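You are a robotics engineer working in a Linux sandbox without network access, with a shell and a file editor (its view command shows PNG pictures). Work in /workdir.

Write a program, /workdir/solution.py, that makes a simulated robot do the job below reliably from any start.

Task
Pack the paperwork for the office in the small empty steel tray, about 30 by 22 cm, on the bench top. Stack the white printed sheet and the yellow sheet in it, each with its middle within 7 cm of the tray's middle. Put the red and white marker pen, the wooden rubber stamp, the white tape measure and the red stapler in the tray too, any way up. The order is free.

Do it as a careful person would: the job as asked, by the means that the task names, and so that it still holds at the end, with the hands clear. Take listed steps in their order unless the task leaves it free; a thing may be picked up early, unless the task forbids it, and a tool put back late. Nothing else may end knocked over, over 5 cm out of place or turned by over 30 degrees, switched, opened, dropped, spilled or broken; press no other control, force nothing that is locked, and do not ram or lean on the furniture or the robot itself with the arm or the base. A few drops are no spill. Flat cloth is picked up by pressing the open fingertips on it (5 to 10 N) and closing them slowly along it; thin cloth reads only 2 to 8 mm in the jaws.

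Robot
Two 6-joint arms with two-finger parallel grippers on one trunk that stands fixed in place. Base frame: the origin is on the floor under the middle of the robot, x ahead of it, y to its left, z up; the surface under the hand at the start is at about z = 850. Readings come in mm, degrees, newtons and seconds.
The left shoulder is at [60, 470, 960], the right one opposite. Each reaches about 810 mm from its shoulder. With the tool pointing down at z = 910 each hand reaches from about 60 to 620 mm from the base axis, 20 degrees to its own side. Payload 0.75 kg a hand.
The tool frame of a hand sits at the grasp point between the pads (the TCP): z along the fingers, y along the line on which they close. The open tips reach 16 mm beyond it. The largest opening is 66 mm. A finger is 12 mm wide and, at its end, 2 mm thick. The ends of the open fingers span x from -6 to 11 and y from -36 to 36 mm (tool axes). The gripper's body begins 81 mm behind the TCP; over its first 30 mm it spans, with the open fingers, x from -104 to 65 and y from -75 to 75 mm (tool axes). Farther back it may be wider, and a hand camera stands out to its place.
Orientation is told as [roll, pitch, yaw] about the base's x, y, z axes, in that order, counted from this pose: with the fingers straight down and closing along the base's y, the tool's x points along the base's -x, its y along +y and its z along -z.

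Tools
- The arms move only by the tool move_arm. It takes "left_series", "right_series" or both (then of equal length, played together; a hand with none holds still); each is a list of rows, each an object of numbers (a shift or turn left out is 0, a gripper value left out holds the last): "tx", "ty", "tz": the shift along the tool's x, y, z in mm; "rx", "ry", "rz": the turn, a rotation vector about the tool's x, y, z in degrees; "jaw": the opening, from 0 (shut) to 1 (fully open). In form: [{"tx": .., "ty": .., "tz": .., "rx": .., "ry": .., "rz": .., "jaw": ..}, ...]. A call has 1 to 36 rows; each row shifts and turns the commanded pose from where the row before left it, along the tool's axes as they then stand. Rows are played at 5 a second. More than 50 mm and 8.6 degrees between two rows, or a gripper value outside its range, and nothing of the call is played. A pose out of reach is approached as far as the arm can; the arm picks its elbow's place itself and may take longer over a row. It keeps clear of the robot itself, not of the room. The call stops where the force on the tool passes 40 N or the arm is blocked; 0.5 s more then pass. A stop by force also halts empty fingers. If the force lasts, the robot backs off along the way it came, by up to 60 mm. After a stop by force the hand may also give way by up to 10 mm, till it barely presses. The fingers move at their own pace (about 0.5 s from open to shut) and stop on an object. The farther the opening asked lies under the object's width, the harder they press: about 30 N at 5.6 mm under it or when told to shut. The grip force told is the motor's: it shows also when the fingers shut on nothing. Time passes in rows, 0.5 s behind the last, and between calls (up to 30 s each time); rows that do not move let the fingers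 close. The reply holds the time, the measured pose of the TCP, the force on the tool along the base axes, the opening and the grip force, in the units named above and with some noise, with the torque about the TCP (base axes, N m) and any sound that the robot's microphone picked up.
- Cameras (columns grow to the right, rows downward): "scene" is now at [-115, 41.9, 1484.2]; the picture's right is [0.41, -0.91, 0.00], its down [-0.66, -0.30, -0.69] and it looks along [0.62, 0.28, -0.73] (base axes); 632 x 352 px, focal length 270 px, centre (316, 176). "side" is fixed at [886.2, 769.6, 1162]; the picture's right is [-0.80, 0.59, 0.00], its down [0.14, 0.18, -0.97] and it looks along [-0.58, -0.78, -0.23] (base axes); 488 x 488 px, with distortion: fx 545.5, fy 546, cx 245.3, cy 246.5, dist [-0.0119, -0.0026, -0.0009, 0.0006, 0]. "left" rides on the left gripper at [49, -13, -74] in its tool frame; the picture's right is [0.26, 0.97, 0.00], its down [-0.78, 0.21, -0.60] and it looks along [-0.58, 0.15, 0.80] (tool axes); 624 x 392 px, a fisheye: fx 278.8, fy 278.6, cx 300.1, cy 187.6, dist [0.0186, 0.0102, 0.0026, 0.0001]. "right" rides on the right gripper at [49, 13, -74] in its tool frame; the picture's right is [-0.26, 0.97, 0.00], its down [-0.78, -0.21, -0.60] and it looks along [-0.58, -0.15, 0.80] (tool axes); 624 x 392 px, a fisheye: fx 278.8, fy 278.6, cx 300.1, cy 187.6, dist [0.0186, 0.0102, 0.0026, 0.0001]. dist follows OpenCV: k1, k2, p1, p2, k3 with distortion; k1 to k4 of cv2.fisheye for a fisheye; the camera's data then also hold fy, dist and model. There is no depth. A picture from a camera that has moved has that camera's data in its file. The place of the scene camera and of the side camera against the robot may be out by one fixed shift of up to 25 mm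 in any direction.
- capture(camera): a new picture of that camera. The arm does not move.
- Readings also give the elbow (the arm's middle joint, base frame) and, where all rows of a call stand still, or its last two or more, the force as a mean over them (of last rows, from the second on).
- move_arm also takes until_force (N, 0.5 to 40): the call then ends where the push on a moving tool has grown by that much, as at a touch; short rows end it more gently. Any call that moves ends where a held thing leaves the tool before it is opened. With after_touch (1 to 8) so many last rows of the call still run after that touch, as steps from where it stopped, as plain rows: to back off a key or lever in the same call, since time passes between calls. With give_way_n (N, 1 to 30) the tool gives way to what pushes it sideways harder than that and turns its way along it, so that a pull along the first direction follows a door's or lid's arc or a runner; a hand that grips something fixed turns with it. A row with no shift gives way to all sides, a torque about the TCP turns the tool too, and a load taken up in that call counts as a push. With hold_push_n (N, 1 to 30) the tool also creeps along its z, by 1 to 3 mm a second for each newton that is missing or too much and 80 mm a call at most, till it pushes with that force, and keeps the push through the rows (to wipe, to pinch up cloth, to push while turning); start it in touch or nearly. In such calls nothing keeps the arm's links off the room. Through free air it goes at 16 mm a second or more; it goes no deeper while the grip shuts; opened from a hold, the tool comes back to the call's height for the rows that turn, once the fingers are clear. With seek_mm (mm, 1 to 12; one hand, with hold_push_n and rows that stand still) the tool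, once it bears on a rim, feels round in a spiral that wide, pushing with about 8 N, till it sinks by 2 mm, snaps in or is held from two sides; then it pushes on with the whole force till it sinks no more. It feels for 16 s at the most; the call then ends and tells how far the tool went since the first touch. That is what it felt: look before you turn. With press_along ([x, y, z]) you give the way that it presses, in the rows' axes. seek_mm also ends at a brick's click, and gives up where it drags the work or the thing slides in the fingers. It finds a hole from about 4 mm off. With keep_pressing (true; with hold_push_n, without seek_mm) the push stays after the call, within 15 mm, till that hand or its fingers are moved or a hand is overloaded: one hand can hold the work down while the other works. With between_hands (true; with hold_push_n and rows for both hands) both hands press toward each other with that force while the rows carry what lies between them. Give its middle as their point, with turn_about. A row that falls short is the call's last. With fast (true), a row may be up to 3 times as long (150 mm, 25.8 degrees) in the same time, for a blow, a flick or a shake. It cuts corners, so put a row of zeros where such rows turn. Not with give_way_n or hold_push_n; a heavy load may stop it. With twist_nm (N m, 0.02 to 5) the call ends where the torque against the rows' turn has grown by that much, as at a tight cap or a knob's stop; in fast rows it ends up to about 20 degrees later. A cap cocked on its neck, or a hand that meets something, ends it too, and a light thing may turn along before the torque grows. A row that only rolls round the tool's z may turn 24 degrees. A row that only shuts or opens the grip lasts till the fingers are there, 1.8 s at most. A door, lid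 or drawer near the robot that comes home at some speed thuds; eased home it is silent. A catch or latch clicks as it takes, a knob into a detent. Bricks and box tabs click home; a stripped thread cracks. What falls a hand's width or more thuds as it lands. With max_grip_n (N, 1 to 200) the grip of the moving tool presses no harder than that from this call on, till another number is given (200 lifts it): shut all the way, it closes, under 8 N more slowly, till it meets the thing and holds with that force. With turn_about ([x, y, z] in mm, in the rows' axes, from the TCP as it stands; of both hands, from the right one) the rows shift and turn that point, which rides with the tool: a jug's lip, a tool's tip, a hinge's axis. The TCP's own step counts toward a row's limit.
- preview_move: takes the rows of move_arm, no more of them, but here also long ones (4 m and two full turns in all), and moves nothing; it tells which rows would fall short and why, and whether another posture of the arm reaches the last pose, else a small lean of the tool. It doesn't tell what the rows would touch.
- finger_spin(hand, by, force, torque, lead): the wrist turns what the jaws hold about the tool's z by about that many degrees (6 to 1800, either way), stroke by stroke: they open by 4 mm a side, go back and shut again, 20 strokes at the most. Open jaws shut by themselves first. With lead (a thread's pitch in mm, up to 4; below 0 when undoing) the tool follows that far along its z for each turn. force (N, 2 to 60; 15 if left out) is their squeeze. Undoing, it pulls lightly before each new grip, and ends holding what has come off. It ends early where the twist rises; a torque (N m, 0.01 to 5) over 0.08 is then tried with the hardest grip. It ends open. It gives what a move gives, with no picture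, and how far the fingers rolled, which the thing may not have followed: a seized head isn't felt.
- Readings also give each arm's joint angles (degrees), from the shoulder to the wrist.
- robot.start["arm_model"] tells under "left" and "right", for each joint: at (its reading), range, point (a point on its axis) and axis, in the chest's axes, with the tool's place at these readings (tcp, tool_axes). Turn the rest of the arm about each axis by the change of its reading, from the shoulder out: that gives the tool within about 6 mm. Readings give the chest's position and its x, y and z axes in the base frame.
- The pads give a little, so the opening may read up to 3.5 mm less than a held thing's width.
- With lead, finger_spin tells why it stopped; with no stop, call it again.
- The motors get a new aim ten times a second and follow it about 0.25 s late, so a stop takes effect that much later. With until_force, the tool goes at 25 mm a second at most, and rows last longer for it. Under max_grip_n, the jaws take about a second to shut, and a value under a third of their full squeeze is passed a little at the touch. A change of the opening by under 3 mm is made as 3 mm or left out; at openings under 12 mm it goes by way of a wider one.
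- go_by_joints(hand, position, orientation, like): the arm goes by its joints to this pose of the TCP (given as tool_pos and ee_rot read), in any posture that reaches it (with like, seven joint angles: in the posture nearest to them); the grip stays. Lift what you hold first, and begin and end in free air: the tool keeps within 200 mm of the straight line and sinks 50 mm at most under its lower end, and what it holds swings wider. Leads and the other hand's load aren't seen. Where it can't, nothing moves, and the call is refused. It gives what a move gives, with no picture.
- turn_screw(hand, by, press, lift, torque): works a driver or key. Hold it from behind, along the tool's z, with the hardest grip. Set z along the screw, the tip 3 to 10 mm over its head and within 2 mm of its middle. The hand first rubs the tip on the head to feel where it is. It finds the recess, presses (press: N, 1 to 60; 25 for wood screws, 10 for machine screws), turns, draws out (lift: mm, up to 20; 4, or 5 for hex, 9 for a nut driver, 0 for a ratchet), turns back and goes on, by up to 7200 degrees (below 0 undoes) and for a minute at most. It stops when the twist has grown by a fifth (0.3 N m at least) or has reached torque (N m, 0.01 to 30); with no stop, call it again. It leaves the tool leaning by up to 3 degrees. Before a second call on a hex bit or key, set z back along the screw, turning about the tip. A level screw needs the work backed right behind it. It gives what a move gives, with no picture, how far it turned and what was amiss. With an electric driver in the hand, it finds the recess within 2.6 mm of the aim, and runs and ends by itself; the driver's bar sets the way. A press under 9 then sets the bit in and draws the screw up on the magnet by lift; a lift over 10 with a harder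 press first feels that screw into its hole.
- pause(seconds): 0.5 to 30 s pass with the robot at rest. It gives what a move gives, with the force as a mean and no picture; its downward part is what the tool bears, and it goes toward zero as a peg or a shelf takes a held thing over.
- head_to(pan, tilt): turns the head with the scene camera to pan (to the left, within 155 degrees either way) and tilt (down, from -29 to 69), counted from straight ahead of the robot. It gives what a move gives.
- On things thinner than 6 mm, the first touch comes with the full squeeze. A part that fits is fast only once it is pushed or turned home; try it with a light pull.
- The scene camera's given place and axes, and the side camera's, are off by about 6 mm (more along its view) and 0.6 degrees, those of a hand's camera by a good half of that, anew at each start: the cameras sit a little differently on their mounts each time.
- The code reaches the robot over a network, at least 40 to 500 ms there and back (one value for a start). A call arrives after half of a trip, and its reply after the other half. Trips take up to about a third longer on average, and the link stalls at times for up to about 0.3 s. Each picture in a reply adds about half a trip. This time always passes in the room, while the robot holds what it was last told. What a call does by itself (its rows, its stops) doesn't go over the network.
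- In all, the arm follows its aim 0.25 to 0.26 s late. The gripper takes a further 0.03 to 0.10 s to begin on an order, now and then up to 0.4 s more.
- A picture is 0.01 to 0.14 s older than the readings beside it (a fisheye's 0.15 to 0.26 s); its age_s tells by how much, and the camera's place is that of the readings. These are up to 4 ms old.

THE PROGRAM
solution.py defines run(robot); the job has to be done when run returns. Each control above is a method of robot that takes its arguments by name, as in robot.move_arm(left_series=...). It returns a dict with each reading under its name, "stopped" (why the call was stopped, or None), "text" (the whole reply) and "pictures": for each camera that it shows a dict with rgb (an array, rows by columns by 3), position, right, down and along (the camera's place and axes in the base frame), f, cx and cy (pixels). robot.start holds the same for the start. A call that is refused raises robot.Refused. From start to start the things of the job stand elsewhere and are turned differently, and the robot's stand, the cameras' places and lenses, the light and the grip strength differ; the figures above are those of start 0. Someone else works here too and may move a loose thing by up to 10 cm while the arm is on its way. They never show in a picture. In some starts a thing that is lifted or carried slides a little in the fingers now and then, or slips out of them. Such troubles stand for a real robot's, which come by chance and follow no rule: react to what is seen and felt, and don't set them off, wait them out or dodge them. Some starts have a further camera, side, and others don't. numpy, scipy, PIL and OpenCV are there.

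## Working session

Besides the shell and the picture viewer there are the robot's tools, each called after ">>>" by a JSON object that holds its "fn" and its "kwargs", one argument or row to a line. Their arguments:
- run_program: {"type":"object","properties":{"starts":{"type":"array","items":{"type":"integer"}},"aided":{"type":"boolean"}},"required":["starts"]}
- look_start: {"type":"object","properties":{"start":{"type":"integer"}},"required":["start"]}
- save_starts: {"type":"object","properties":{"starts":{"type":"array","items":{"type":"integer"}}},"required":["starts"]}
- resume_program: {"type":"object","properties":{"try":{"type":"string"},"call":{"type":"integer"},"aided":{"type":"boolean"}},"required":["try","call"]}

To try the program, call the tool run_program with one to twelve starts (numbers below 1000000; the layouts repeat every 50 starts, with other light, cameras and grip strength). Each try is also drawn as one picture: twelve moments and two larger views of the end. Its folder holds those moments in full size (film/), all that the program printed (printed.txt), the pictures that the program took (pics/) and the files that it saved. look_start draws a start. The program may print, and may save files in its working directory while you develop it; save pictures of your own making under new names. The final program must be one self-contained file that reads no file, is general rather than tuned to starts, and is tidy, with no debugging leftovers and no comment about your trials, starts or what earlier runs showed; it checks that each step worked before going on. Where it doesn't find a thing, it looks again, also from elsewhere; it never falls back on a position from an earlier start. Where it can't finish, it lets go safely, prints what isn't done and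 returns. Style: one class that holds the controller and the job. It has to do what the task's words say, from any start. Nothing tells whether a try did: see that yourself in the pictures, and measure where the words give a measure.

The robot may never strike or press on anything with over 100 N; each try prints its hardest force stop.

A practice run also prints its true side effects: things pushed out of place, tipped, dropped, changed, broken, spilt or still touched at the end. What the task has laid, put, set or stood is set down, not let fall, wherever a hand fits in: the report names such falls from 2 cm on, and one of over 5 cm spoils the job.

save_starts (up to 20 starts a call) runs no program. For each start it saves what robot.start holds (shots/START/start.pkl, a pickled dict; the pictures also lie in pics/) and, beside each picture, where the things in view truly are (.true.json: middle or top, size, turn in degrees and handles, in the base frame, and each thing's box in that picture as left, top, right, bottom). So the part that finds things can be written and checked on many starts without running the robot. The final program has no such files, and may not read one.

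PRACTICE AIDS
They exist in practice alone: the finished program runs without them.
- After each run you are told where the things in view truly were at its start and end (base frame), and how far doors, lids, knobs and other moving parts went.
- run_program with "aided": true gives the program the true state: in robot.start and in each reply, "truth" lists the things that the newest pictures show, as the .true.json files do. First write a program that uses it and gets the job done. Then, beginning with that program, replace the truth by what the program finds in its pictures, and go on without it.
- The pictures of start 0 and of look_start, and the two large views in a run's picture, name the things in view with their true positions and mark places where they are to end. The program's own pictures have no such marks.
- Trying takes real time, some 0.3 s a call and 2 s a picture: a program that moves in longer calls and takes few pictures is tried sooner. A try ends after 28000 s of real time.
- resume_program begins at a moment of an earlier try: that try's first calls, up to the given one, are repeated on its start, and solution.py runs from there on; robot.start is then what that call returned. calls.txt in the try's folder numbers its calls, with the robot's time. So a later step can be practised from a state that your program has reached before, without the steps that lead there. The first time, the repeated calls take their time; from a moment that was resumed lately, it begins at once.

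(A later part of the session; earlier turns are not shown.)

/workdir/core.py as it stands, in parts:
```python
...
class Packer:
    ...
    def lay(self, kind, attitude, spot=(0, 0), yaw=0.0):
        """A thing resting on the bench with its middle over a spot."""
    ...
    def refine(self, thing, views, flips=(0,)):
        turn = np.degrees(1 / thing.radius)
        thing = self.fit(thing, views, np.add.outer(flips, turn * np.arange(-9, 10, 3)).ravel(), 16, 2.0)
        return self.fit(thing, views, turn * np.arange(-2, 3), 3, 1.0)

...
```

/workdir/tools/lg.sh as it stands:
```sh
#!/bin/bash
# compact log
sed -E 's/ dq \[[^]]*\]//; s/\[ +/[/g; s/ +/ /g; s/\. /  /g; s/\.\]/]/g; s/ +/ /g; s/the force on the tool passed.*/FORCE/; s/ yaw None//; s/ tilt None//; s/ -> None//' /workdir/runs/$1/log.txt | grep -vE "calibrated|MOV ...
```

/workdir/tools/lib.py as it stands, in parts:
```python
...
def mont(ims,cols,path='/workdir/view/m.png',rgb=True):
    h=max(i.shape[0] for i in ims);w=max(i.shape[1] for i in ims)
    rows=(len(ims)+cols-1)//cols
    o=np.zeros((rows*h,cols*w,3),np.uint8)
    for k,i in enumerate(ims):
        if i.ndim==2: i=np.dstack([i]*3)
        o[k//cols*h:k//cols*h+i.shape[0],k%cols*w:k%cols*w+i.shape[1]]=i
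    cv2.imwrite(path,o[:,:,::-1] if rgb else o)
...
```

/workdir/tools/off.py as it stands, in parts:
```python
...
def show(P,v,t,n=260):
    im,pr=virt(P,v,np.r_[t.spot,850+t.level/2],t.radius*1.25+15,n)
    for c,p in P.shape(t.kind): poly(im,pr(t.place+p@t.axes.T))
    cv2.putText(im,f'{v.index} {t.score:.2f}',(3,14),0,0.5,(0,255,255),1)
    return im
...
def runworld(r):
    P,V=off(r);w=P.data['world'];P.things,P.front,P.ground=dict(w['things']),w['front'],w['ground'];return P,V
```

```bash
cd /workdir; ls runs | grep 012; cat > tools/ev.sh <<'E'
#!/bin/bash
# events of runs
for r in "$@"; do r=$(basename $r); echo "== $r"; /workdir/tools/lg.sh $r 150 | sed -E 's/\.0([],])/\1/g; s/ (>>|!!) call/ */; s/MOVED //; s/move_arm \{.stopped.: .//' | grep -E "^ \*|False|haul|spread|laid|NOPLAN|left:" | grep -vE "^ \* [0-9]+ (cube|deliv)" | head -${N:-14}; done
E
chmod +x tools/ev.sh; tools/ev.sh runs/012_start{0,7,13,14,15}; tools/lg.sh 012_start14 150 | sed -n '/PLAN stapler/,/PLAN stamp/p' | head -30
```

```text
012_start0
012_start10
012_start11
012_start12
012_start13
012_start14
012_start15
012_start2
012_start3
012_start6
012_start7
012_start8
== 012_start0
[0 0s v-1] spread 60
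[92 175s v37] laid white sheet [330 194] yaw 86 att 0 score 0.65 | truth d [-67 -8] z 865.0 open 0.96 top 885.0
[122 233s v46] laid yellow sheet [326 194] yaw 86 att 0 score 0.62 | truth d [-79 -7] z 870.0 open 0.97 top 892.0
== 012_start7
[0 0s v-1] spread 60
[92 187s v37] laid white sheet [312 152] yaw 92 att 0 score 0.55 | truth d [-88 10] z 872.0 open 0.86 top 927.0
 * 99 stopped in row 5 (left hand): the held thing left the tool; the commanded pose is now the measured one'}
[124 254s v46] laid yellow sheet [314 154] yaw 90 att 0 score 0.62 | truth d [-101 3] z 866.0 open 0.99 top 885.0
 * 176 stopped in row 21 (right hand): FORCE
 * 177 stopped in row 3 (right hand): FORCE
 * 183 marker pen [302, 134, 863] -> [293, 134, 864] yaw 90.0 -> 90.0 tilt 72
 * 210 stopped in row 4 (right hand): FORCE
== 012_start13
[0 0s v-1] spread 40
[94 199s v37] laid white sheet [325 46] yaw 90 att 0 score 0.66 | truth d [-64 -1] z 869.0 open 0.94 top 887.0
[126 272s v46] laid yellow sheet [325 47] yaw 90 att 0 score 0.64 | truth d [-71 -6] z 874.0 open 0.94 top 902.0
 * 191 marker pen [354, -3, 869] -> [337, -42, 864] yaw -17.0 -> -6.0 tilt 60
== 012_start14
[0 0s v-1] spread 40
 * 69 stopped in row 6 (left hand): the held thing left the tool; the commanded pose is now the measured one'}
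[94 179s v37] laid white sheet [321 201] yaw 90 att 0 score 0.67 | truth d [-70 4] z 871.0 open 0.93 top 892.0
[124 238s v46] laid yellow sheet [322 202] yaw 90 att 0 score 0.67 | truth d [-72 4] z 872.0 open 0.94 top 897.0
 * 177 stapler [593, -200, 866] -> [622, -126, 866] yaw -115.0 -> -115.0 tilt 0
[181 349s v62] held False right at [585.4 -218.4 890.9] err [-0.2 -1.1 -1.2] [-0 -0.1 -0.2] F [3.2, 0.9, 4.3] w 0.0 25.9
== 012_start15
[0 0s v-1] spread 40
[94 218s v37] laid white sheet [318 102] yaw 90 att 0 score 0.60 | truth d [-64 10] z 859.0 open 0.96 top 870.0
[124 291s v46] laid yellow sheet [462 102] yaw 90 att 0 score 0.55 | truth d [77 1] z 869.0 open 0.95 top 899.0
 * 133 stopped in row 6 (left hand): FORCE
[173 328s v61] PLAN stapler right [45 0 0] 2.25 4.14 True [361 186] 10.49
[176 341s v62] confirm stapler [590 -208] yaw 245 att 0 score 0.81 | truth d [-3 -8] z 866.0 yaw -115.0 tilt 0 shift [-1 -5]
 >> call 177 MOVED stapler [593.0, -200.0, 866.0] -> [622.0, -126.0, 866.0] yaw -115.0 -> -115.0 tilt 0
[179 346s v62] at grasp right at [584.5 -217.8 890.4] err [-1.1 -0.5 -1.7] [-0.2 -0.1 0.1] F [-1.7, 0.3, 4.2] w 62.8 0.2
[181 349s v62] held False right at [585.4 -218.4 890.9] err [-0.2 -1.1 -1.2] [-0 -0.1 -0.2] F [3.2, 0.9, 4.3] w 0.0 25.9
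[191 365s v66] spot stapler [620 -134] yaw 244 att 0 score 0.73 | truth d [-2 -8] z 866.0 yaw -115.0 tilt 0
[191 365s v66] PLAN stapler right [-40 0 0] 2.83 4.69 True [347 186] 26.24
[193 372s v67] confirm stapler [610 -141] yaw 244 att 0 score 0.77 | truth d [-12 -15] z 866.0 yaw -115.0 tilt 0 shift [-10 -7]
[199 415s v70] spot stapler [616 -133] yaw 245 att 0 score 0.76 | truth d [-6 -7] z 866.0 yaw -115.0 tilt 0
[199 415s v70] PLAN stapler right [-40 0 0] 2.62 4.49 True [347 186] 25.49
[201 429s v71] confirm stapler [606 -148] yaw 244 att 0 score 0.85 | truth d [-16 -22] z 866.0 yaw -115.0 tilt 0 shift [-10 -15]
[207 443s v74] spot stapler [617 -132] yaw 245 att 0 score 0.79 | truth d [-5 -6] z 866.0 yaw -115.0 tilt 0
[207 443s v74] PLAN stapler right [-40 0 0] 2.64 4.51 True [347 186] 25.49
[209 454s v75] confirm stapler [609 -146] yaw 244 att 0 score 0.85 | truth d [-13 -20] z 866.0 yaw -115.0 tilt 0 shift [-8 -14]
[215 468s v78] spot stapler [617 -132] yaw 245 att 0 score 0.77 | truth d [-5 -6] z 866.0 yaw -115.0 tilt 0
[215 468s v78] PLAN stamp right [-35 0 0] 1.36 2.93 True [347 144] 20.12
```

```bash
cd /workdir && ls -la runs/012_start{2,3}; du -sh runs; free -m | head -2; df -h . | tail -1; cat > /tmp/a.py <<'E'
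import sys; sys.path.insert(0,'tools')
from off import *
P,V=runworld('012_start14');ims=[]
t=P.refine(P.lay('stapler',(0,0),(617,-132),245),V[72:75])
for i in (62,67,71,72,73,74):
    tt=P.things['stapler'] if i==62 else t
    ims.append(show(P,V[i],tt,310))
ims.append(show(P,V[71],P.refine(t,[V[71]]),310));ims.append(cv2.resize(V[71]['rgb'],(310,195)))
mont(ims,4)
E
python3 /tmp/a.py
```

```text
runs/012_start2:
total 104
drwxr-xr-x  4 agent agent  4096 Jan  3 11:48 .
drwxr-xr-x 43 agent agent  4096 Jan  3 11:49 ..
drwxr-xr-x  2 agent agent 12288 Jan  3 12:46 .link
-rw-r--r--  1 agent agent  9959 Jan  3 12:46 log.txt
drwxr-xr-x  2 agent agent  4096 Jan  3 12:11 pics
-rw-r--r--  1 agent agent     0 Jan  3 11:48 printed.txt
-rw-r--r--  1 agent agent 67447 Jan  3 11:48 solution.py

runs/012_start3:
total 104
drwxr-xr-x  4 agent agent  4096 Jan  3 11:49 .
drwxr-xr-x 43 agent agent  4096 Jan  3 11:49 ..
drwxr-xr-x  2 agent agent 12288 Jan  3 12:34 .link
-rw-r--r--  1 agent agent  9869 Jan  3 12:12 log.txt
drwxr-xr-x  2 agent agent  4096 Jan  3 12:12 pics
-rw-r--r--  1 agent agent     0 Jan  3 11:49 printed.txt
-rw-r--r--  1 agent agent 67447 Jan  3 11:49 solution.py
2.0G	runs
               total        used        free      shared  buff/cache   available
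Mem:            3984         332        3563          13         314        3651
/dev/vda        252G  3.6G   78G   5% /Traceback (most recent call last):
  File "/tmp/a.py", line 8, in <module>
    ims.append(show(P,V[71],P.refine(t,[V[71]]),310));ims.append(cv2.resize(V[71]['rgb'],(310,195)))
                                                                            ~~~~~^^^^^^^
TypeError: 'types.SimpleNamespace' object is not subscriptable
```

View /workdir/view/m.png

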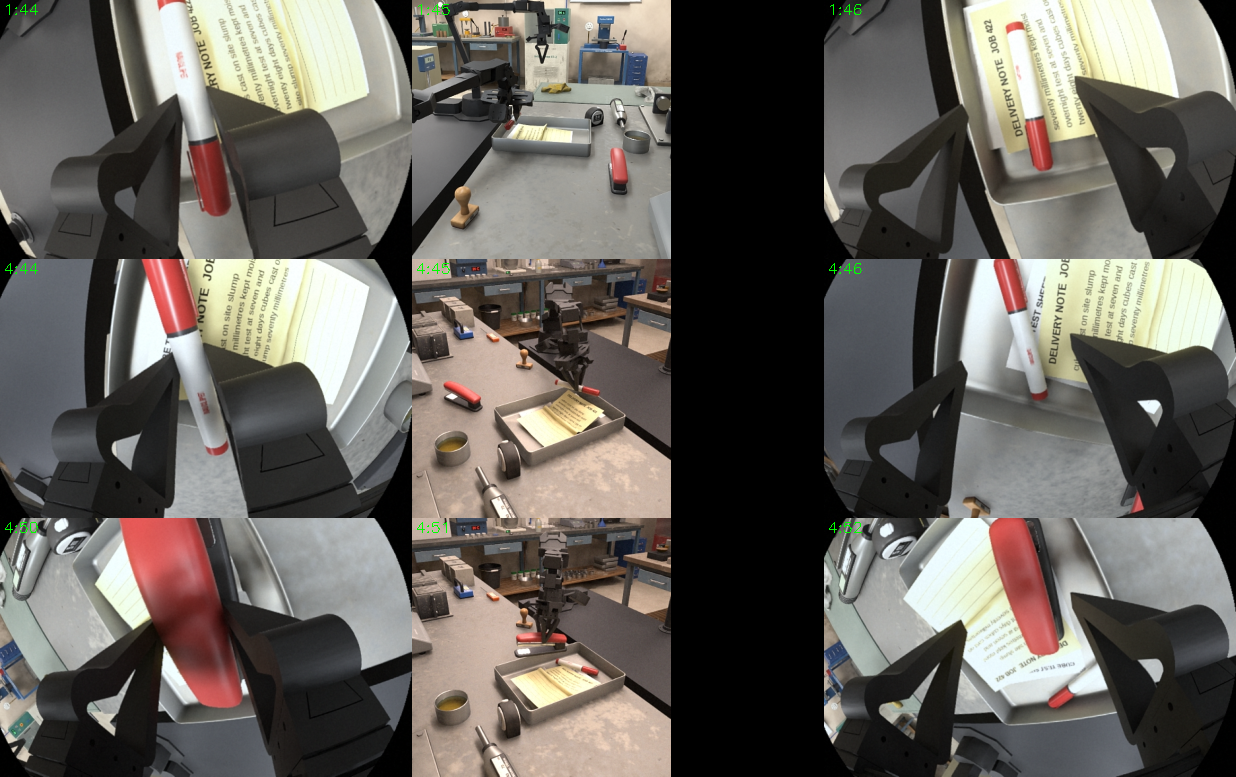

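```bash
cd /workdir && sed -i "s/V\[71\]\['rgb'\]/V[71].rgb/" /tmp/a.py && python3 /tmp/a.py; for s in 2 3 6 8 10 11 12; do echo $s $(stat -c %y runs/012_start$s/log.txt runs/012_start$s/pics runs/012_start$s/.link | cut -c12-19) $(tail -1 runs/012_start$s/log.txt | cut -c1-40); done; for s in 0 7 13 14 15; do echo $s $(stat -c %y runs/012_start$s/log.txt | cut -c12-19); done; tools/ev.sh runs/012_start{2,3,6,8,10,11,12} | sed -E 's/\[[-0-9 ]*\] yaw.*\] z/z/'
```

```text
2 12:46:35 12:11:57 12:46:35 [191 356s v67] PLAN stamp left [-40 0
3 12:12:39 12:12:50 12:34:30 [197 372s v68] lifted True right at [ 43
6 12:17:52 12:17:15 12:17:29 >> call 145 MOVED marker pen [495.0,
8 12:46:31 12:11:55 12:46:31 [176 321s v61] PLAN stapler right [-30
10 12:46:30 12:12:29 12:46:30 [164 303s v59] confirm stapler [ 659. -1
11 12:46:35 12:12:29 12:46:35 [145 294s v52] PLAN marker right [-10
12 12:46:35 12:15:57 12:46:35 [141 333s v52] PLAN marker right [-5 0
0 12:49:26
7 12:50:02
13 12:51:57
14 12:49:47
15 12:54:08
== 012_start2
[0 0s v-1] spread 40
[92 185s v37] laid white sheet z 868.0 open 0.95 top 886.0
[122 241s v46] laid yellow sheet z 873.0 open 0.95 top 890.0
== 012_start3
[0 0s v-1] spread 60
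[92 176s v37] laid white sheet z 857.0 open 0.89 top 875.0
[122 231s v46] laid yellow sheet z 869.0 open 0.87 top 902.0
 * 174 stapler [523, -141, 866] -> [430, -151, 866] yaw -10.0 -> -13.0 tilt 0
[178 333s v62] held False right at [526.9 -139 892.1] err [0.8 -1.2 -3.8] [-0.2 0 -0.4] F [3.3, 4, 4.3] w 0.0 23.5
== 012_start6
[0 0s v-1] spread 60
 * 69 stopped in row 9 (left hand): the held thing left the tool; the commanded pose is now the measured one'}
[94 197s v37] laid white sheet z 859.0 open 1.0 top 873.0
[124 251s v46] laid yellow sheet z 864.0 open 0.97 top 890.0
 * 144 marker pen [524, -263, 859] -> [495, -270, 859] yaw -30.0 -> -34.0 tilt 9
 * 145 marker pen [495, -270, 859] -> [448, -282, 859] yaw -34.0 -> -45.0 tilt 18
== 012_start8
[0 0s v-1] spread 60
[94 180s v37] laid white sheet z 860.0 open 0.98 top 871.0
[126 240s v46] laid yellow sheet z 866.0 open 0.94 top 889.0
== 012_start10
[0 0s v-1] spread 40
[93 184s v37] laid white sheet z 863.0 open 0.56 top 890.0
[123 240s v46] laid yellow sheet z 866.0 open 0.92 top 890.0
== 012_start11
[0 0s v-1] spread 40
[94 186s v37] laid white sheet z 860.0 open 0.98 top 871.0
 * 101 stopped in row 8 (left hand): the held thing left the tool; the commanded pose is now the measured one'}
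[126 266s v46] laid yellow sheet z 862.0 open 0.98 top 875.0
== 012_start12
[0 0s v-1] spread 60
[92 214s v37] laid white sheet z 865.0 open 0.96 top 884.0
[122 284s v46] laid yellow sheet z 869.0 open 0.96 top 891.0
[141 333s v52] PLAN marker right [-5 0 0] 0.03 7.18 False [367.93 16 ] 60.53
```

View /workdir/view/m.png

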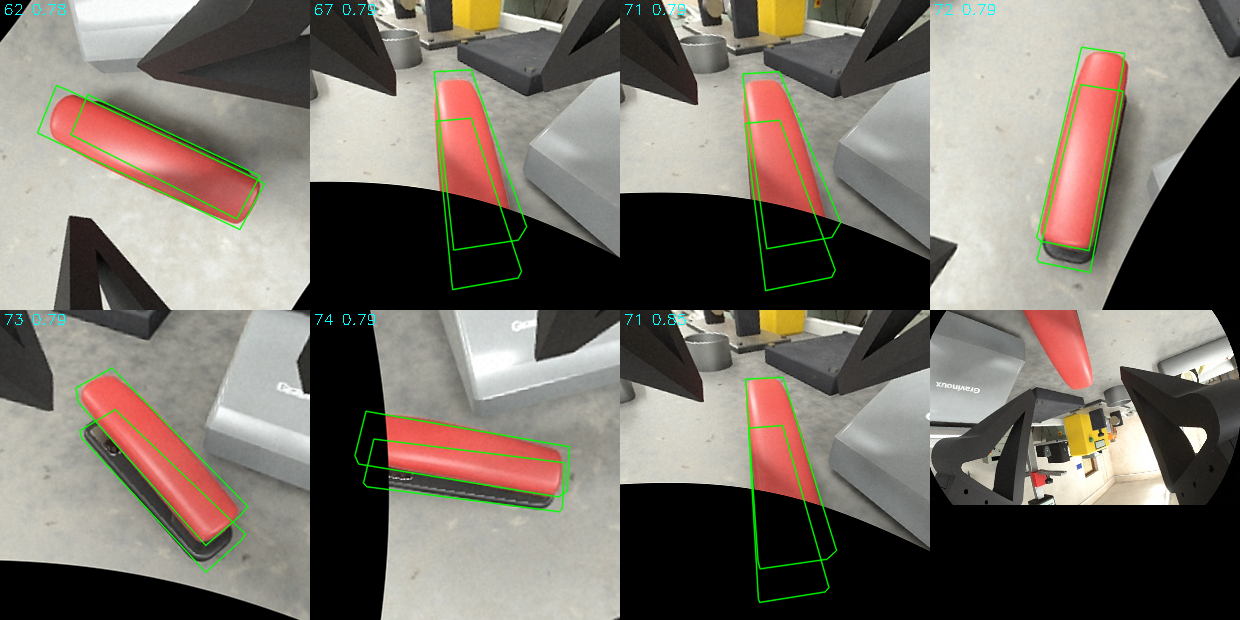

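```bash
cd /workdir && wc -l src/*.py tools/*
```

```text
   101 src/00_head.py
   189 src/10_motion.py
   181 src/20_camera.py
   156 src/30_find.py
    84 src/40_map.py
   133 src/50_plan.py
   185 src/60_job.py
    69 tools/ba.py
    56 tools/base.py
     6 tools/build.sh
     1 tools/cache.py
    17 tools/calib.py
    73 tools/devtail.py
    15 tools/dry.py
     4 tools/ed.py
     3 tools/ev.sh
    13 tools/evalfind.py
     3 tools/job.py
     3 tools/lg.sh
    41 tools/lib.py
     6 tools/mkcache.py
    16 tools/mkres.py
    11 tools/mont.py
    56 tools/off.py
     2 tools/par.sh
     7 tools/pm.py
    10 tools/res.py
    11 tools/truth.py
     9 tools/vw.py
  1461 total
```

```bash
cd /workdir && cat src/00_head.py src/10_motion.py
```

```text
"""Packs two sheets, a marker, a stamp, a tape measure and a stapler into the steel tray.

Lengths are in mm, angles in degrees and places in the robot's base frame, unless noted.
"""
from functools import lru_cache
from itertools import combinations, product
from types import SimpleNamespace

import cv2
import numpy as np
from scipy import ndimage
from scipy.spatial.transform import Rotation

BENCH = 850.0
HANDS = ("left", "right")

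# The arms. Joints: waist, shoulder, elbow, forearm roll, wrist pitch, wrist roll.
SIDE = {"left": -1, "right": 1}
SHOULDER = {hand: np.array([60.0, -470.0 * SIDE[hand], 960.0]) for hand in HANDS}
UPPER_ARM, FOREARM, HAND_LENGTH, ARM_BEND = 305.85, 300.0, 199.75, 11.23
JOINT_LOW = np.array([-60, -60, 22, -150, 10, -171])
JOINT_HIGH = np.array([100, 67, 165, 150, 120, 171])
JOINT_FRICTION = np.array([0.1, 0.85, 0.7, 0.1, 0.5, 0.3])
JOINT_STIFFNESS = np.array([4600.0, 4000.0])  # N mm per degree, shoulder and elbow
FULL_OPENING, FINGERTIP = 66.0, 16.0
FINGER = np.array([(x, y, z) for xs, thickness, z in (((-3, 8), 3, 16), ((-36, 29), 24, -48), ((-36, 29), 24, -58))
                   for x in xs for y in (0, thickness)], float)
PARKED = np.array([-8.0, -12.0, 96.0, 0.0, 96.0, 0.0])
SURVEY = np.array([
    [0, -12, 88, 0, 108, 0], [20, 0, 100, -20, 58, 30], [58, 5, 72, -8, 104, 10], [50, 10, 84, 22, 66, -110],
    [32, 18, 60, -18, 94, -85], [28, 32, 50, 15, 112, -10], [52, 20, 60, 18, 94, 85], [8, 12, 66, 15, 96, 95],
    [-18, 28, 48, 0, 70, 168], [-2, 38, 42, -8, 50, 165], [12, 26, 50, 12, 76, 150], [22, 38, 42, 8, 50, 160],
    [32, 26, 50, -10, 72, 168], [44, 36, 44, 10, 56, 155]], float)
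# The rest of the hand, as balls in the tool's axes: rail, camera, bracket and wrist.
BODY = np.array([(x, y, -84, 13) for x in (-14, 14) for y in range(-66, 67, 22)]
                + [(x, y, -74, 11) for x in (40, 56) for y in (-13, 13)]
                + [(x, y, z, 15) for x, z in ((-92, -103), (-68, -113), (-92, -122)) for y in (-24, 0, 24)]
                + [(0, 0, z, 40) for z in (-130, -165, -200)], float)
PAD = np.array([2.5, 0.0, 5.0])
TRAVEL_HEIGHT, HOVER, CARRY_GAP = BENCH + 150, 70.0, 18.0
EASY_REACH, FULL_REACH = 575.0, 594.0  # from shoulder to wrist
SHEET_HOVER, SHEET_PRESS = 155.0, 12.0

# Calibration: how far joint offsets and camera mounts are expected to be out, for hand cameras and the head's.
OFFSET_SPREAD = {True: [1, 0.3, 0.4, 4, 2, 2, 3, 3, 3, 0.3, 0.3, 0.3], False: [1] * 6 + [15, 15, 15, 0.7, 0.7, 0.7]}
SLACK_SPREAD = [0.6, 0.6, 0.6, 0.08, 0.08, 0.08]
PIXEL_SHIFT = 0.5

# The map of the bench.
CELL, MAP_ORIGIN, MAP_SHAPE = 2.0, np.array([150.0, -650.0]), (376, 651)
LAYER, LAYERS = 5.0, 30

# The things, built of parts: colour, the axes in which the part is round, its middle, its half sizes, its pitch.
TRAY_HALF, TRAY_RIM, TRAY_FLOOR = np.array([150.0, 110.0]), 45.0, 3.0
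PARTS = {
    "tray": [("edge", "", (149, 0, 44), (2.5, 102, 1), 0), ("edge", "", (-149, 0, 44), (2.5, 102, 1), 0),
             ("edge", "", (0, 109, 44), (142, 2.5, 1), 0), ("edge", "", (0, -109, 44), (142, 2.5, 1), 0)],
    "sheet": [("white", "", (0, 0, 0), (105, 74, 0), 0)],
    "stapler": [("red", "", (0, 0, 46), (68, 15.5, 8), 7), ("dark", "", (0, 0, 5), (74, 18, 5), 0)],
    "tape measure": [("dark", "xz", (0, 0, 32), (35, 15, 33), 0), ("dark", "", (0, 0, 15), (35, 15, 16), 0),
                     ("white", "xz", (0, 17, 31), (28, 1, 28), 0), ("white", "xz", (0, -17, 31), (28, 1, 28), 0),
                     ("white", "xyz", (23, 0, 59), (10, 8, 4), 40), ("dark", "", (0, -18.5, 31), (19, 0, 13), 0)],
    "stamp": [("wood", "", (0, 0, 10), (30, 15, 10), 0), ("wood", "xy", (0, 0, 36), (8, 8, 16), 0),
              ("wood", "xyz", (0, 0, 61), (15.5, 15.5, 17), 0)],
    "marker": [("red", "yz", (44, 0, 9), (23.5, 9, 9), 0), ("red", "yz", (-64, 0, 9), (3.5, 8, 8), 0),
               ("white", "yz", (-21, 0, 9), (39.5, 8, 8), 0)]}
SHEETS = ("white sheet", "yellow sheet")
ITEMS = SHEETS + ("tape measure", "marker", "stapler", "stamp")
# The ways a thing can lie, as roll and pitch.
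ATTITUDES = {
    "tray": [(0, 0)], "sheet": [(0, 0)], "marker": [(0, 0)], "stamp": [(0, 0), (90, 0)],
    "stapler": [(0, 0), (90, 0), (-90, 0)], "tape measure": [(0, 0), (90, 0)]}
GOOD_MATCH = {"tray": 0.38, "sheet": 0.7, "marker": 0.55, "stamp": 0.55, "stapler": 0.5, "tape measure": 0.45}
GUESSES = {"tray": 1, "sheet": 1, "marker": 6, "stamp": 6, "stapler": 3, "tape measure": 25}
# Where a thing can be gripped: point, the axis along which the fingers close (None for any), width, penalty.
GRIPS = {
    "sheet": [((x, y, 0), 0, 6, (x / 16) ** 2 + (y / 14) ** 2) for x in (0, -15, 15, -30, 30) for y in (0, -15, 15)],
    "marker": [((x, 0, 9), 1, 17, abs(x) / 12) for x in (0, -15, 15, -35, 35)],
    "stamp": [((0, 0, 60), None, 31, 0)],
    "stapler": [((x, 0, 41 - x / 8), 1, 33, ((x - 5) / 22) ** 2) for x in (5, -15, 25, -40, 50)]
    + [((25, 0, 26), 2, 52, 0)],
    "tape measure": [((0, 0, 42), 1, 34, 0), ((0, 0, 53), 1, 34, 1), ((-16, 0, 48), 1, 34, 2), ((16, 0, 48), 1, 34, 2)]}


class Packer:
    """The controller and the job."""

    def __init__(self, robot):
        self.robot = robot
        self.reply = robot.start
        self.offsets = {camera: np.zeros(12) for camera in HANDS + ("scene",)}
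        self.aim = {hand: self.read_pose(hand) for hand in HANDS}
        self.goal = {hand: self.joints(hand) for hand in HANDS}
        self.lead, self.trim = ({hand: np.zeros(6) for hand in HANDS} for _ in range(2))
        self.things, self.ground, self.front = {}, np.zeros(MAP_SHAPE), 0.0
        self.mount = {}
        for hand in HANDS:
            place, axes = self.read_pose(hand)
            picture = robot.start["pictures"][hand]
            self.mount[hand] = (axes.T @ (picture["position"] - place), axes.T @ self.picture_axes(picture))

    # ------------------------------------------------------------------ kinematics

    @staticmethod
    def turn(axis, degrees):
        """Rotation matrices about x, y or z, for one angle or an array of them."""
        angle = np.radians(degrees)
        k = "xyz".index(axis)
        i, j = (k + 1) % 3, (k + 2) % 3
        matrix = np.zeros(np.shape(angle) + (3, 3))
        matrix[..., k, k] = 1
        matrix[..., i, i] = matrix[..., j, j] = np.cos(angle)
        matrix[..., j, i] = np.sin(angle)
        matrix[..., i, j] = -np.sin(angle)
        return matrix

    @staticmethod
    def twist(vector):
        return Rotation.from_rotvec(vector, degrees=True).as_matrix()

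    @staticmethod
    def untwist(matrix):
        return Rotation.from_matrix(matrix).as_rotvec(degrees=True)

    def forward(self, hand, joints):
        """The tool's place and axes at these joint angles."""
        q, side = np.moveaxis(np.asarray(joints, float), -1, 0), SIDE[hand]
        waist = self.turn("z", side * q[0])
        upper = waist @ self.turn("y", q[1] + ARM_BEND)
        lower = waist @ self.turn("y", q[1] + q[2])
        axes = lower @ self.turn("z", side * q[3]) @ self.turn("y", q[4]) @ self.turn("z", side * q[5])
        place = SHOULDER[hand] + upper[..., 2] * UPPER_ARM + lower[..., 2] * FOREARM + axes[..., 2] * HAND_LENGTH
        return place, axes

    def inverse(self, hand, place, axes):
        """Joint angles for tool poses, and whether each pose is within reach."""
        side = SIDE[hand]
        x, y, z = np.moveaxis(place - axes[..., 2] * HAND_LENGTH - SHOULDER[hand], -1, 0)
        cosine = (x * x + y * y + z * z - UPPER_ARM ** 2 - FOREARM ** 2) / (2 * UPPER_ARM * FOREARM)
        bend = np.arccos(np.clip(cosine, -1, 1))
        lean = np.arctan2(np.hypot(x, y), z) - np.arctan2(FOREARM * np.sin(bend), UPPER_ARM + FOREARM * np.cos(bend))
        waist, lean, bend = np.degrees([np.arctan2(y, x), lean, bend])
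        wrist = np.swapaxes(self.turn("z", waist) @ self.turn("y", lean + bend), -1, -2) @ axes
        joints = np.stack([
            side * waist, lean - ARM_BEND, bend + ARM_BEND,
            side * np.degrees(np.arctan2(wrist[..., 1, 2], wrist[..., 0, 2])),
            np.degrees(np.arccos(np.clip(wrist[..., 2, 2], -1, 1))),
            side * np.degrees(np.arctan2(wrist[..., 2, 1], -wrist[..., 2, 0]))], -1)
        read = joints - self.offsets[hand][:6]
        return joints, ((read >= JOINT_LOW) & (read <= JOINT_HIGH)).all(-1)

    # ------------------------------------------------------------------ readings

    def read_pose(self, hand):
        """The tool's pose as the motors tell it."""
        turned = Rotation.from_euler("xyz", self.reply[hand + "_ee_rot"], degrees=True).as_matrix()
        return np.array(self.reply[hand + "_tool_pos"], float), turned @ self.turn("y", 180)

    def read_joints(self, hand):
        return np.delete(np.array(self.reply[hand + "_joint angles"], float), 2)

    def joints(self, hand):
        return self.read_joints(hand) + self.offsets[hand][:6]

    def pose(self, hand):
        """The tool's pose, corrected by the calibration."""
        return self.forward(hand, self.joints(hand))

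    def opening(self, hand):
        return self.reply[hand + "_width"]

    # ------------------------------------------------------------------ motion

    def play(self, hand, rows, **options):
        """Plays rows; False if the robot stopped them."""
        for first in range(0, len(rows), 36):
            self.reply = self.robot.move_arm(**{hand + "_series": rows[first:first + 36]}, **options)
            if self.reply["stopped"]:
                self.aim[hand], self.goal[hand] = self.read_pose(hand), self.joints(hand)
                self.lead[hand] = np.zeros(6)
                return False
        return True

    def take_up_lag(self, hand):
        """In free air: counts from where the arm really is, so that the next move makes up for its lag."""
        self.trim[hand] += self.goal[hand] - self.joints(hand)
        self.goal[hand] = self.joints(hand)

    def follow(self, hand, path, opening=None, **options):
        """Moves through a list of joint angles, aiming ahead of each joint by what its friction holds back."""
        rows = []
        for joints in path:
            self.lead[hand] = np.clip(self.lead[hand] + (joints - self.goal[hand]) / 0.3, -1, 1)
            self.goal[hand] = joints
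            ahead = self.lead[hand] * JOINT_FRICTION + self.trim[hand]
            place, axes = self.forward(hand, joints - self.offsets[hand][:6] + ahead)
            last_place, last_axes = self.aim[hand]
            swing = self.untwist(last_axes.T @ axes)
            parts = int(max(np.linalg.norm(place - last_place) / 49, np.linalg.norm(swing) / 8.5)) + 1
            for part in range(parts):
                shift = (last_axes @ self.twist(swing * part / parts)).T @ (place - last_place)
                rows.append(dict(zip(("tx", "ty", "tz", "rx", "ry", "rz"), (np.r_[shift, swing] / parts).tolist())))
            self.aim[hand] = place, axes
        if opening is not None:
            rows[0]["jaw"] = float(opening / FULL_OPENING)
        return self.play(hand, rows, **options)

    @staticmethod
    def ease(steps):
        """Shares of a way that takes so many steps at full speed, with a gentle start and end."""
        count = int(np.ceil(steps)) + 2
        speed = np.minimum(np.minimum(np.arange(1, count + 1), np.arange(count, 0, -1) - 0.5), 3)
        return np.cumsum(speed) / speed.sum()

    def even_path(self, hand, stations):
        """A path through a list of joint angles along which the tool moves at an even pace."""
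        corners = [self.goal[hand], *stations]
        path = np.concatenate([np.linspace(a, b, 6) for a, b in zip(corners, corners[1:])])
        places, axes = self.forward(hand, path)
        turns = np.linalg.norm(self.untwist(np.swapaxes(axes[:-1], 1, 2) @ axes[1:]), axis=1)
        steps = np.r_[0, np.cumsum(np.maximum(np.linalg.norm(np.diff(places, axis=0), axis=1) / 40, turns / 7.8))]
        moments = self.ease(steps[-1]) * steps[-1]
        return np.array([np.interp(moments, steps, angles) for angles in path.T]).T

    def hop(self, hand, joints):
        """Goes to these joint angles first up and then down.

        Where shoulder and elbow of a stretched arm turn opposite ways, their friction reads as a large force.
        """
        top = joints.copy()
        top[1:3] = np.minimum(self.goal[hand], joints)[1:3] - 2
        for way, station in ((-1, top), (1, joints)):
            self.lead[hand][1:3] = way
            if not self.follow(hand, self.even_path(hand, [station])):
                return False
        return True

    def pass_along(self, hand, path, opening=None):
        """Follows a path through free air, hopping on where the force limit stops it."""
        moving = True
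        for _ in range(6):
            if moving and self.follow(hand, path, opening):
                return True
            if "force" not in self.reply["stopped"]:
                break
            if moving:
                path = path[min(abs(path - self.goal[hand]).sum(1).argmin() + 3, len(path) - 1):]
            moving = self.hop(hand, path[0])
        return False

    def lifted(self, hand, joints):
        """These joint angles with the shoulder raised until the whole hand is at travelling height."""
        tries = joints - np.outer(np.arange(0, 40, 0.5), np.eye(6)[1])
        places, axes = self.forward(hand, tries)
        balls = self.hand_balls(FULL_OPENING)
        return tries[np.argmax((places[:, 2:] + axes[:, 2] @ balls[:, :3].T - balls[:, 3]).min(1) > TRAVEL_HEIGHT)]

    def travel(self, hand, joints, opening=None):
        """Goes up, over and down to these joint angles, with the other arm out of the way."""
        other = HANDS[hand == "left"]
        if abs(self.goal[other] - PARKED).max() > 10 and joints is not PARKED:
            self.travel(other, PARKED)
        self.trim[hand] = np.zeros(6)
        if self.goal[hand][2] < min(42, joints[2] - 8):
            self.hop(hand, self.goal[hand] + (50 - self.goal[hand][2]) * np.array([0, -0.7, 1, 0, -0.3, 0]))
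        stations = [self.lifted(hand, station) for station in np.linspace(self.goal[hand], joints, 9)]
        return self.pass_along(hand, self.even_path(hand, stations + [joints]), opening)

    def line_to(self, hand, place, axes=None, step=20.0, opening=None, **options):
        """Moves the tool along a straight line, as far as it reaches."""
        start, start_axes = self.forward(hand, self.goal[hand])
        swing = np.zeros(3) if axes is None else self.untwist(start_axes.T @ axes)
        shares = self.ease(max(np.linalg.norm(place - start) / step, np.linalg.norm(swing) / 6))[:, None]
        path, reached = self.inverse(hand, start + shares * (place - start), start_axes @ self.twist(shares * swing))
        path = path[np.logical_and.accumulate(reached)]
        return len(path) > 0 and self.follow(hand, path, opening, **options) and reached.all()

    def set_opening(self, hand, opening, rows=1, **options):
        openings = np.linspace(self.opening(hand), opening, rows + 1)[1:]
        return self.play(hand, [{"jaw": float(np.clip(o / FULL_OPENING, 0, 1))} for o in openings], **options)

    def press(self, hand, force):
        """Bears down with shoulder and elbow alone, so that the wrist keeps both fingertips level."""
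        joints = self.goal[hand].copy()
        reach = np.linalg.norm((self.forward(hand, joints)[0] - SHOULDER[hand])[:2])
        levers = np.array([reach, reach - UPPER_ARM * np.sin(np.radians(joints[1] + ARM_BEND))])
        joints[1:3] += force * levers / JOINT_STIFFNESS
        self.lead[hand] *= [0, 1, 1, 0, 0, 0]
        return self.follow(hand, np.linspace(self.goal[hand], joints, 4)[1:])
```

```bash
cd /workdir && cat src/60_job.py
```

```text
    # ------------------------------------------------------------------ keeping track of things

    @staticmethod
    def kind(name):
        return "sheet" if name in SHEETS else name

    def spot_in(self, name, views, near=None, reach=170):
        """Looks for a thing in these views, near a spot or anywhere, and notes it if the match is good."""
        def allowed(spots):
            free = (spots[..., 0] > 200) & (spots[..., 0] < 860)
            if near is not None:
                free &= np.linalg.norm(spots - near, axis=-1) < reach
            for other in set(SHEETS) & set(self.things) - {name} if name in SHEETS else ():
                if not self.packed(other):
                    free &= np.linalg.norm(spots - self.things[other].spot, axis=-1) > 150
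            return free

        self.things.pop(name, None)
        match = self.find(self.kind(name), views, allowed)
        self.note("spot", name, self.told(name, match))
        if match and match.score > GOOD_MATCH[match.kind]:
            self.things[name] = match
        return match

    def seek(self, name, near):
        """Finds a thing anew: first around a spot, then all over the bench."""
        self.spot_in(name, self.look_around(near), near)
        if name not in self.things:
            self.seek_widely(name, self.survey())

    def seek_widely(self, name, views):
        match = self.spot_in(name, views)
        if match and name not in self.things:
            self.spot_in(name, self.look_around(match.spot), match.spot)

    def confirm(self, name, view):
        """Whether a view shows the thing where it is thought to be; if so, its place is corrected."""
        thing = self.things[name]
        match = self.refine(thing, [view])
        self.note("confirm", name, self.told(name, match), "shift", match.spot - thing.spot)
        if match.score < 0.9 * GOOD_MATCH[thing.kind] or np.linalg.norm(match.spot - thing.spot) > 12:
            return False
        self.things[name] = match
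        return True

    def packed(self, name):
        return name in self.things and self.tray_margin(self.surface(self.things[name])).min() > -6

    # ------------------------------------------------------------------ handling

    def lower_to(self, hand, place, axes):
        """Comes down to a pose in two stages, making up for the arm's lag before each."""
        for rise in (22, 0):
            self.take_up_lag(hand)
            if not self.line_to(hand, self.raised(hand, place, axes, rise), axes, step=14 if rise else 7):
                return False
        return True

    def rub(self, hand, opening):
        """Presses the fingertips on a sheet and slowly moves them together or apart."""
        for _ in range(3):
            self.press(hand, SHEET_PRESS)
            self.state(hand, "pressed")
            if self.set_opening(hand, opening, rows=10):
                break
        self.press(hand, -SHEET_PRESS / 2)
        self.state(hand, "eased")
        self.press(hand, -SHEET_PRESS / 2)

    def pinch(self, hand):
        self.rub(hand, 0)
        return 0.5 < self.opening(hand) < 6

    def grip(self, hand, width):
        self.set_opening(hand, width - 4, rows=5)
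        self.set_opening(hand, 0)
        return 0.6 * width < self.opening(hand) < width + 15

    def haul(self, plan):
        """Slides the held thing a little toward the shoulder, by the freest way."""
        inward = (SHOULDER[plan.hand] - plan.place) * (1, 1, 0)
        angles = np.arange(-45, 46, 15)
        steps = 22 * self.turn("z", angles) @ inward / np.linalg.norm(inward) / np.cos(np.radians(angles))[:, None]
        gaps = np.min([self.clearance(plan.field, plan.place + n * steps, plan.axes[None], plan.balls) for n in (1, 2)], 0)
        self.line_to(plan.hand, plan.place, plan.axes, step=7)
        plan.place = plan.place + steps[np.argmax(np.minimum(gaps, 30) - abs(angles) / 8)]
        self.line_to(plan.hand, plan.place, plan.axes, step=4)
        self.state(plan.hand, f"hauled {gaps}")

    def holds(self, plan):
        if plan.width < 10:
            return 0.5 < self.opening(plan.hand) < 8
        return 0.6 * plan.width < self.opening(plan.hand) < plan.width + 15

    def lift(self, plan):
        """Lifts the held thing to the start of its route; if it is too far out for the shoulder, draws it nearer."""
        hand = plan.hand
        for _ in range(6):
            shoulder = self.joints(hand)[1]
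            self.line_to(hand, *self.forward(hand, plan.route[0]), step=14)
            self.state(hand, "off")
            if not self.holds(plan):
                break
            if self.joints(hand)[1] < plan.route[0][1] + 2.5:
                self.take_up_lag(hand)
                return True
            if self.joints(hand)[1] > shoulder - 1.5:
                self.haul(plan)
                route = self.route(plan)
                plan.route = plan.route if route is None else route
        return False

    def transfer(self, name, plan):
        """Carries out a plan; returns None if the thing is seen at its new place, else where to look for it."""
        hand, thing = plan.hand, self.things[name]
        hover = SHEET_HOVER if name in SHEETS else HOVER
        self.travel(hand, self.inverse(hand, self.raised(hand, plan.place, plan.axes, hover), plan.axes)[0], FULL_OPENING)
        if not self.confirm(name, self.look(hand)):
            return thing.spot
        seen = self.things[name]
        spin = self.turn("z", (seen.yaw - thing.yaw + 90) % 180 - 90)
        plan.place = np.r_[seen.spot, 0] + spin @ (plan.place - np.r_[thing.spot, 0])
        plan.axes = spin @ plan.axes
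        self.set_opening(hand, plan.opening)
        held = self.lower_to(hand, plan.place, plan.axes)
        self.state(hand, "at grasp")
        held = held and (self.pinch(hand) if name in SHEETS else self.grip(hand, plan.width))
        self.state(hand, f"held {held}")
        self.peek(hand)
        if held:
            held = self.lift(plan)
            self.state(hand, f"lifted {held}")
            self.peek(hand)
            held = held and self.pass_along(hand, plan.route[1:])
            self.state(hand, f"carried {held}")
            self.peek(hand, True)
        if held:
            held = self.lower_to(hand, plan.end_place, plan.end_axes)
            self.state(hand, f"down {held}")
        if held and name in SHEETS:
            self.rub(hand, self.spread)
        else:
            self.set_opening(hand, min(max(plan.width, self.opening(hand)) + 18, FULL_OPENING), rows=3)
        place, axes = self.pose(hand)
        self.line_to(hand, self.raised(hand, place, axes, hover), axes, step=14)
        self.set_opening(hand, FULL_OPENING)
        if not held:
            return place[:2]
        self.things[name] = self.lay(thing.kind, thing.attitude, plan.end_spot, thing.yaw + plan.turn)
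        return None if self.confirm(name, self.look(hand)) else plan.end_spot

    def pack(self, name):
        for _ in range(4):
            if name not in self.things or self.packed(name):
                return
            plan = self.plan(name)
            if plan is None:
                return
            self.note("PLAN", name, plan.hand, plan.lean, plan.cost, plan.total, plan.in_tray, plan.end_spot, plan.turn)
            lost_at = self.transfer(name, plan)
            if name in SHEETS and self.packed(name):
                views = self.look_around(self.things["tray"].spot)
                self.note("laid", name, self.told(name, self.find("sheet", views, lambda spots: self.tray_margin(spots) > 0)))
                return
            if lost_at is not None:
                self.seek(name, lost_at)

    def do_job(self):
        views = self.survey()
        self.calibrate(views)
        for name in ("tray",) + ITEMS:
            self.seek_widely(name, views)
        if self.things[SHEETS[0]].spot[1] > self.things[SHEETS[1]].spot[1]:
            self.things.update(zip(SHEETS, [self.things[name] for name in SHEETS[::-1]]))
        self.front = min(self.surface(self.things[name])[:, 0].min() for name in SHEETS)
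        self.ground = self.map_ground(views)
        self.snapshot()
        self.work()

    def work(self):
        for name in ITEMS:
            self.pack(name)
        self.look_around(self.things["tray"].spot)
        for hand in HANDS:
            self.travel(hand, PARKED)
```

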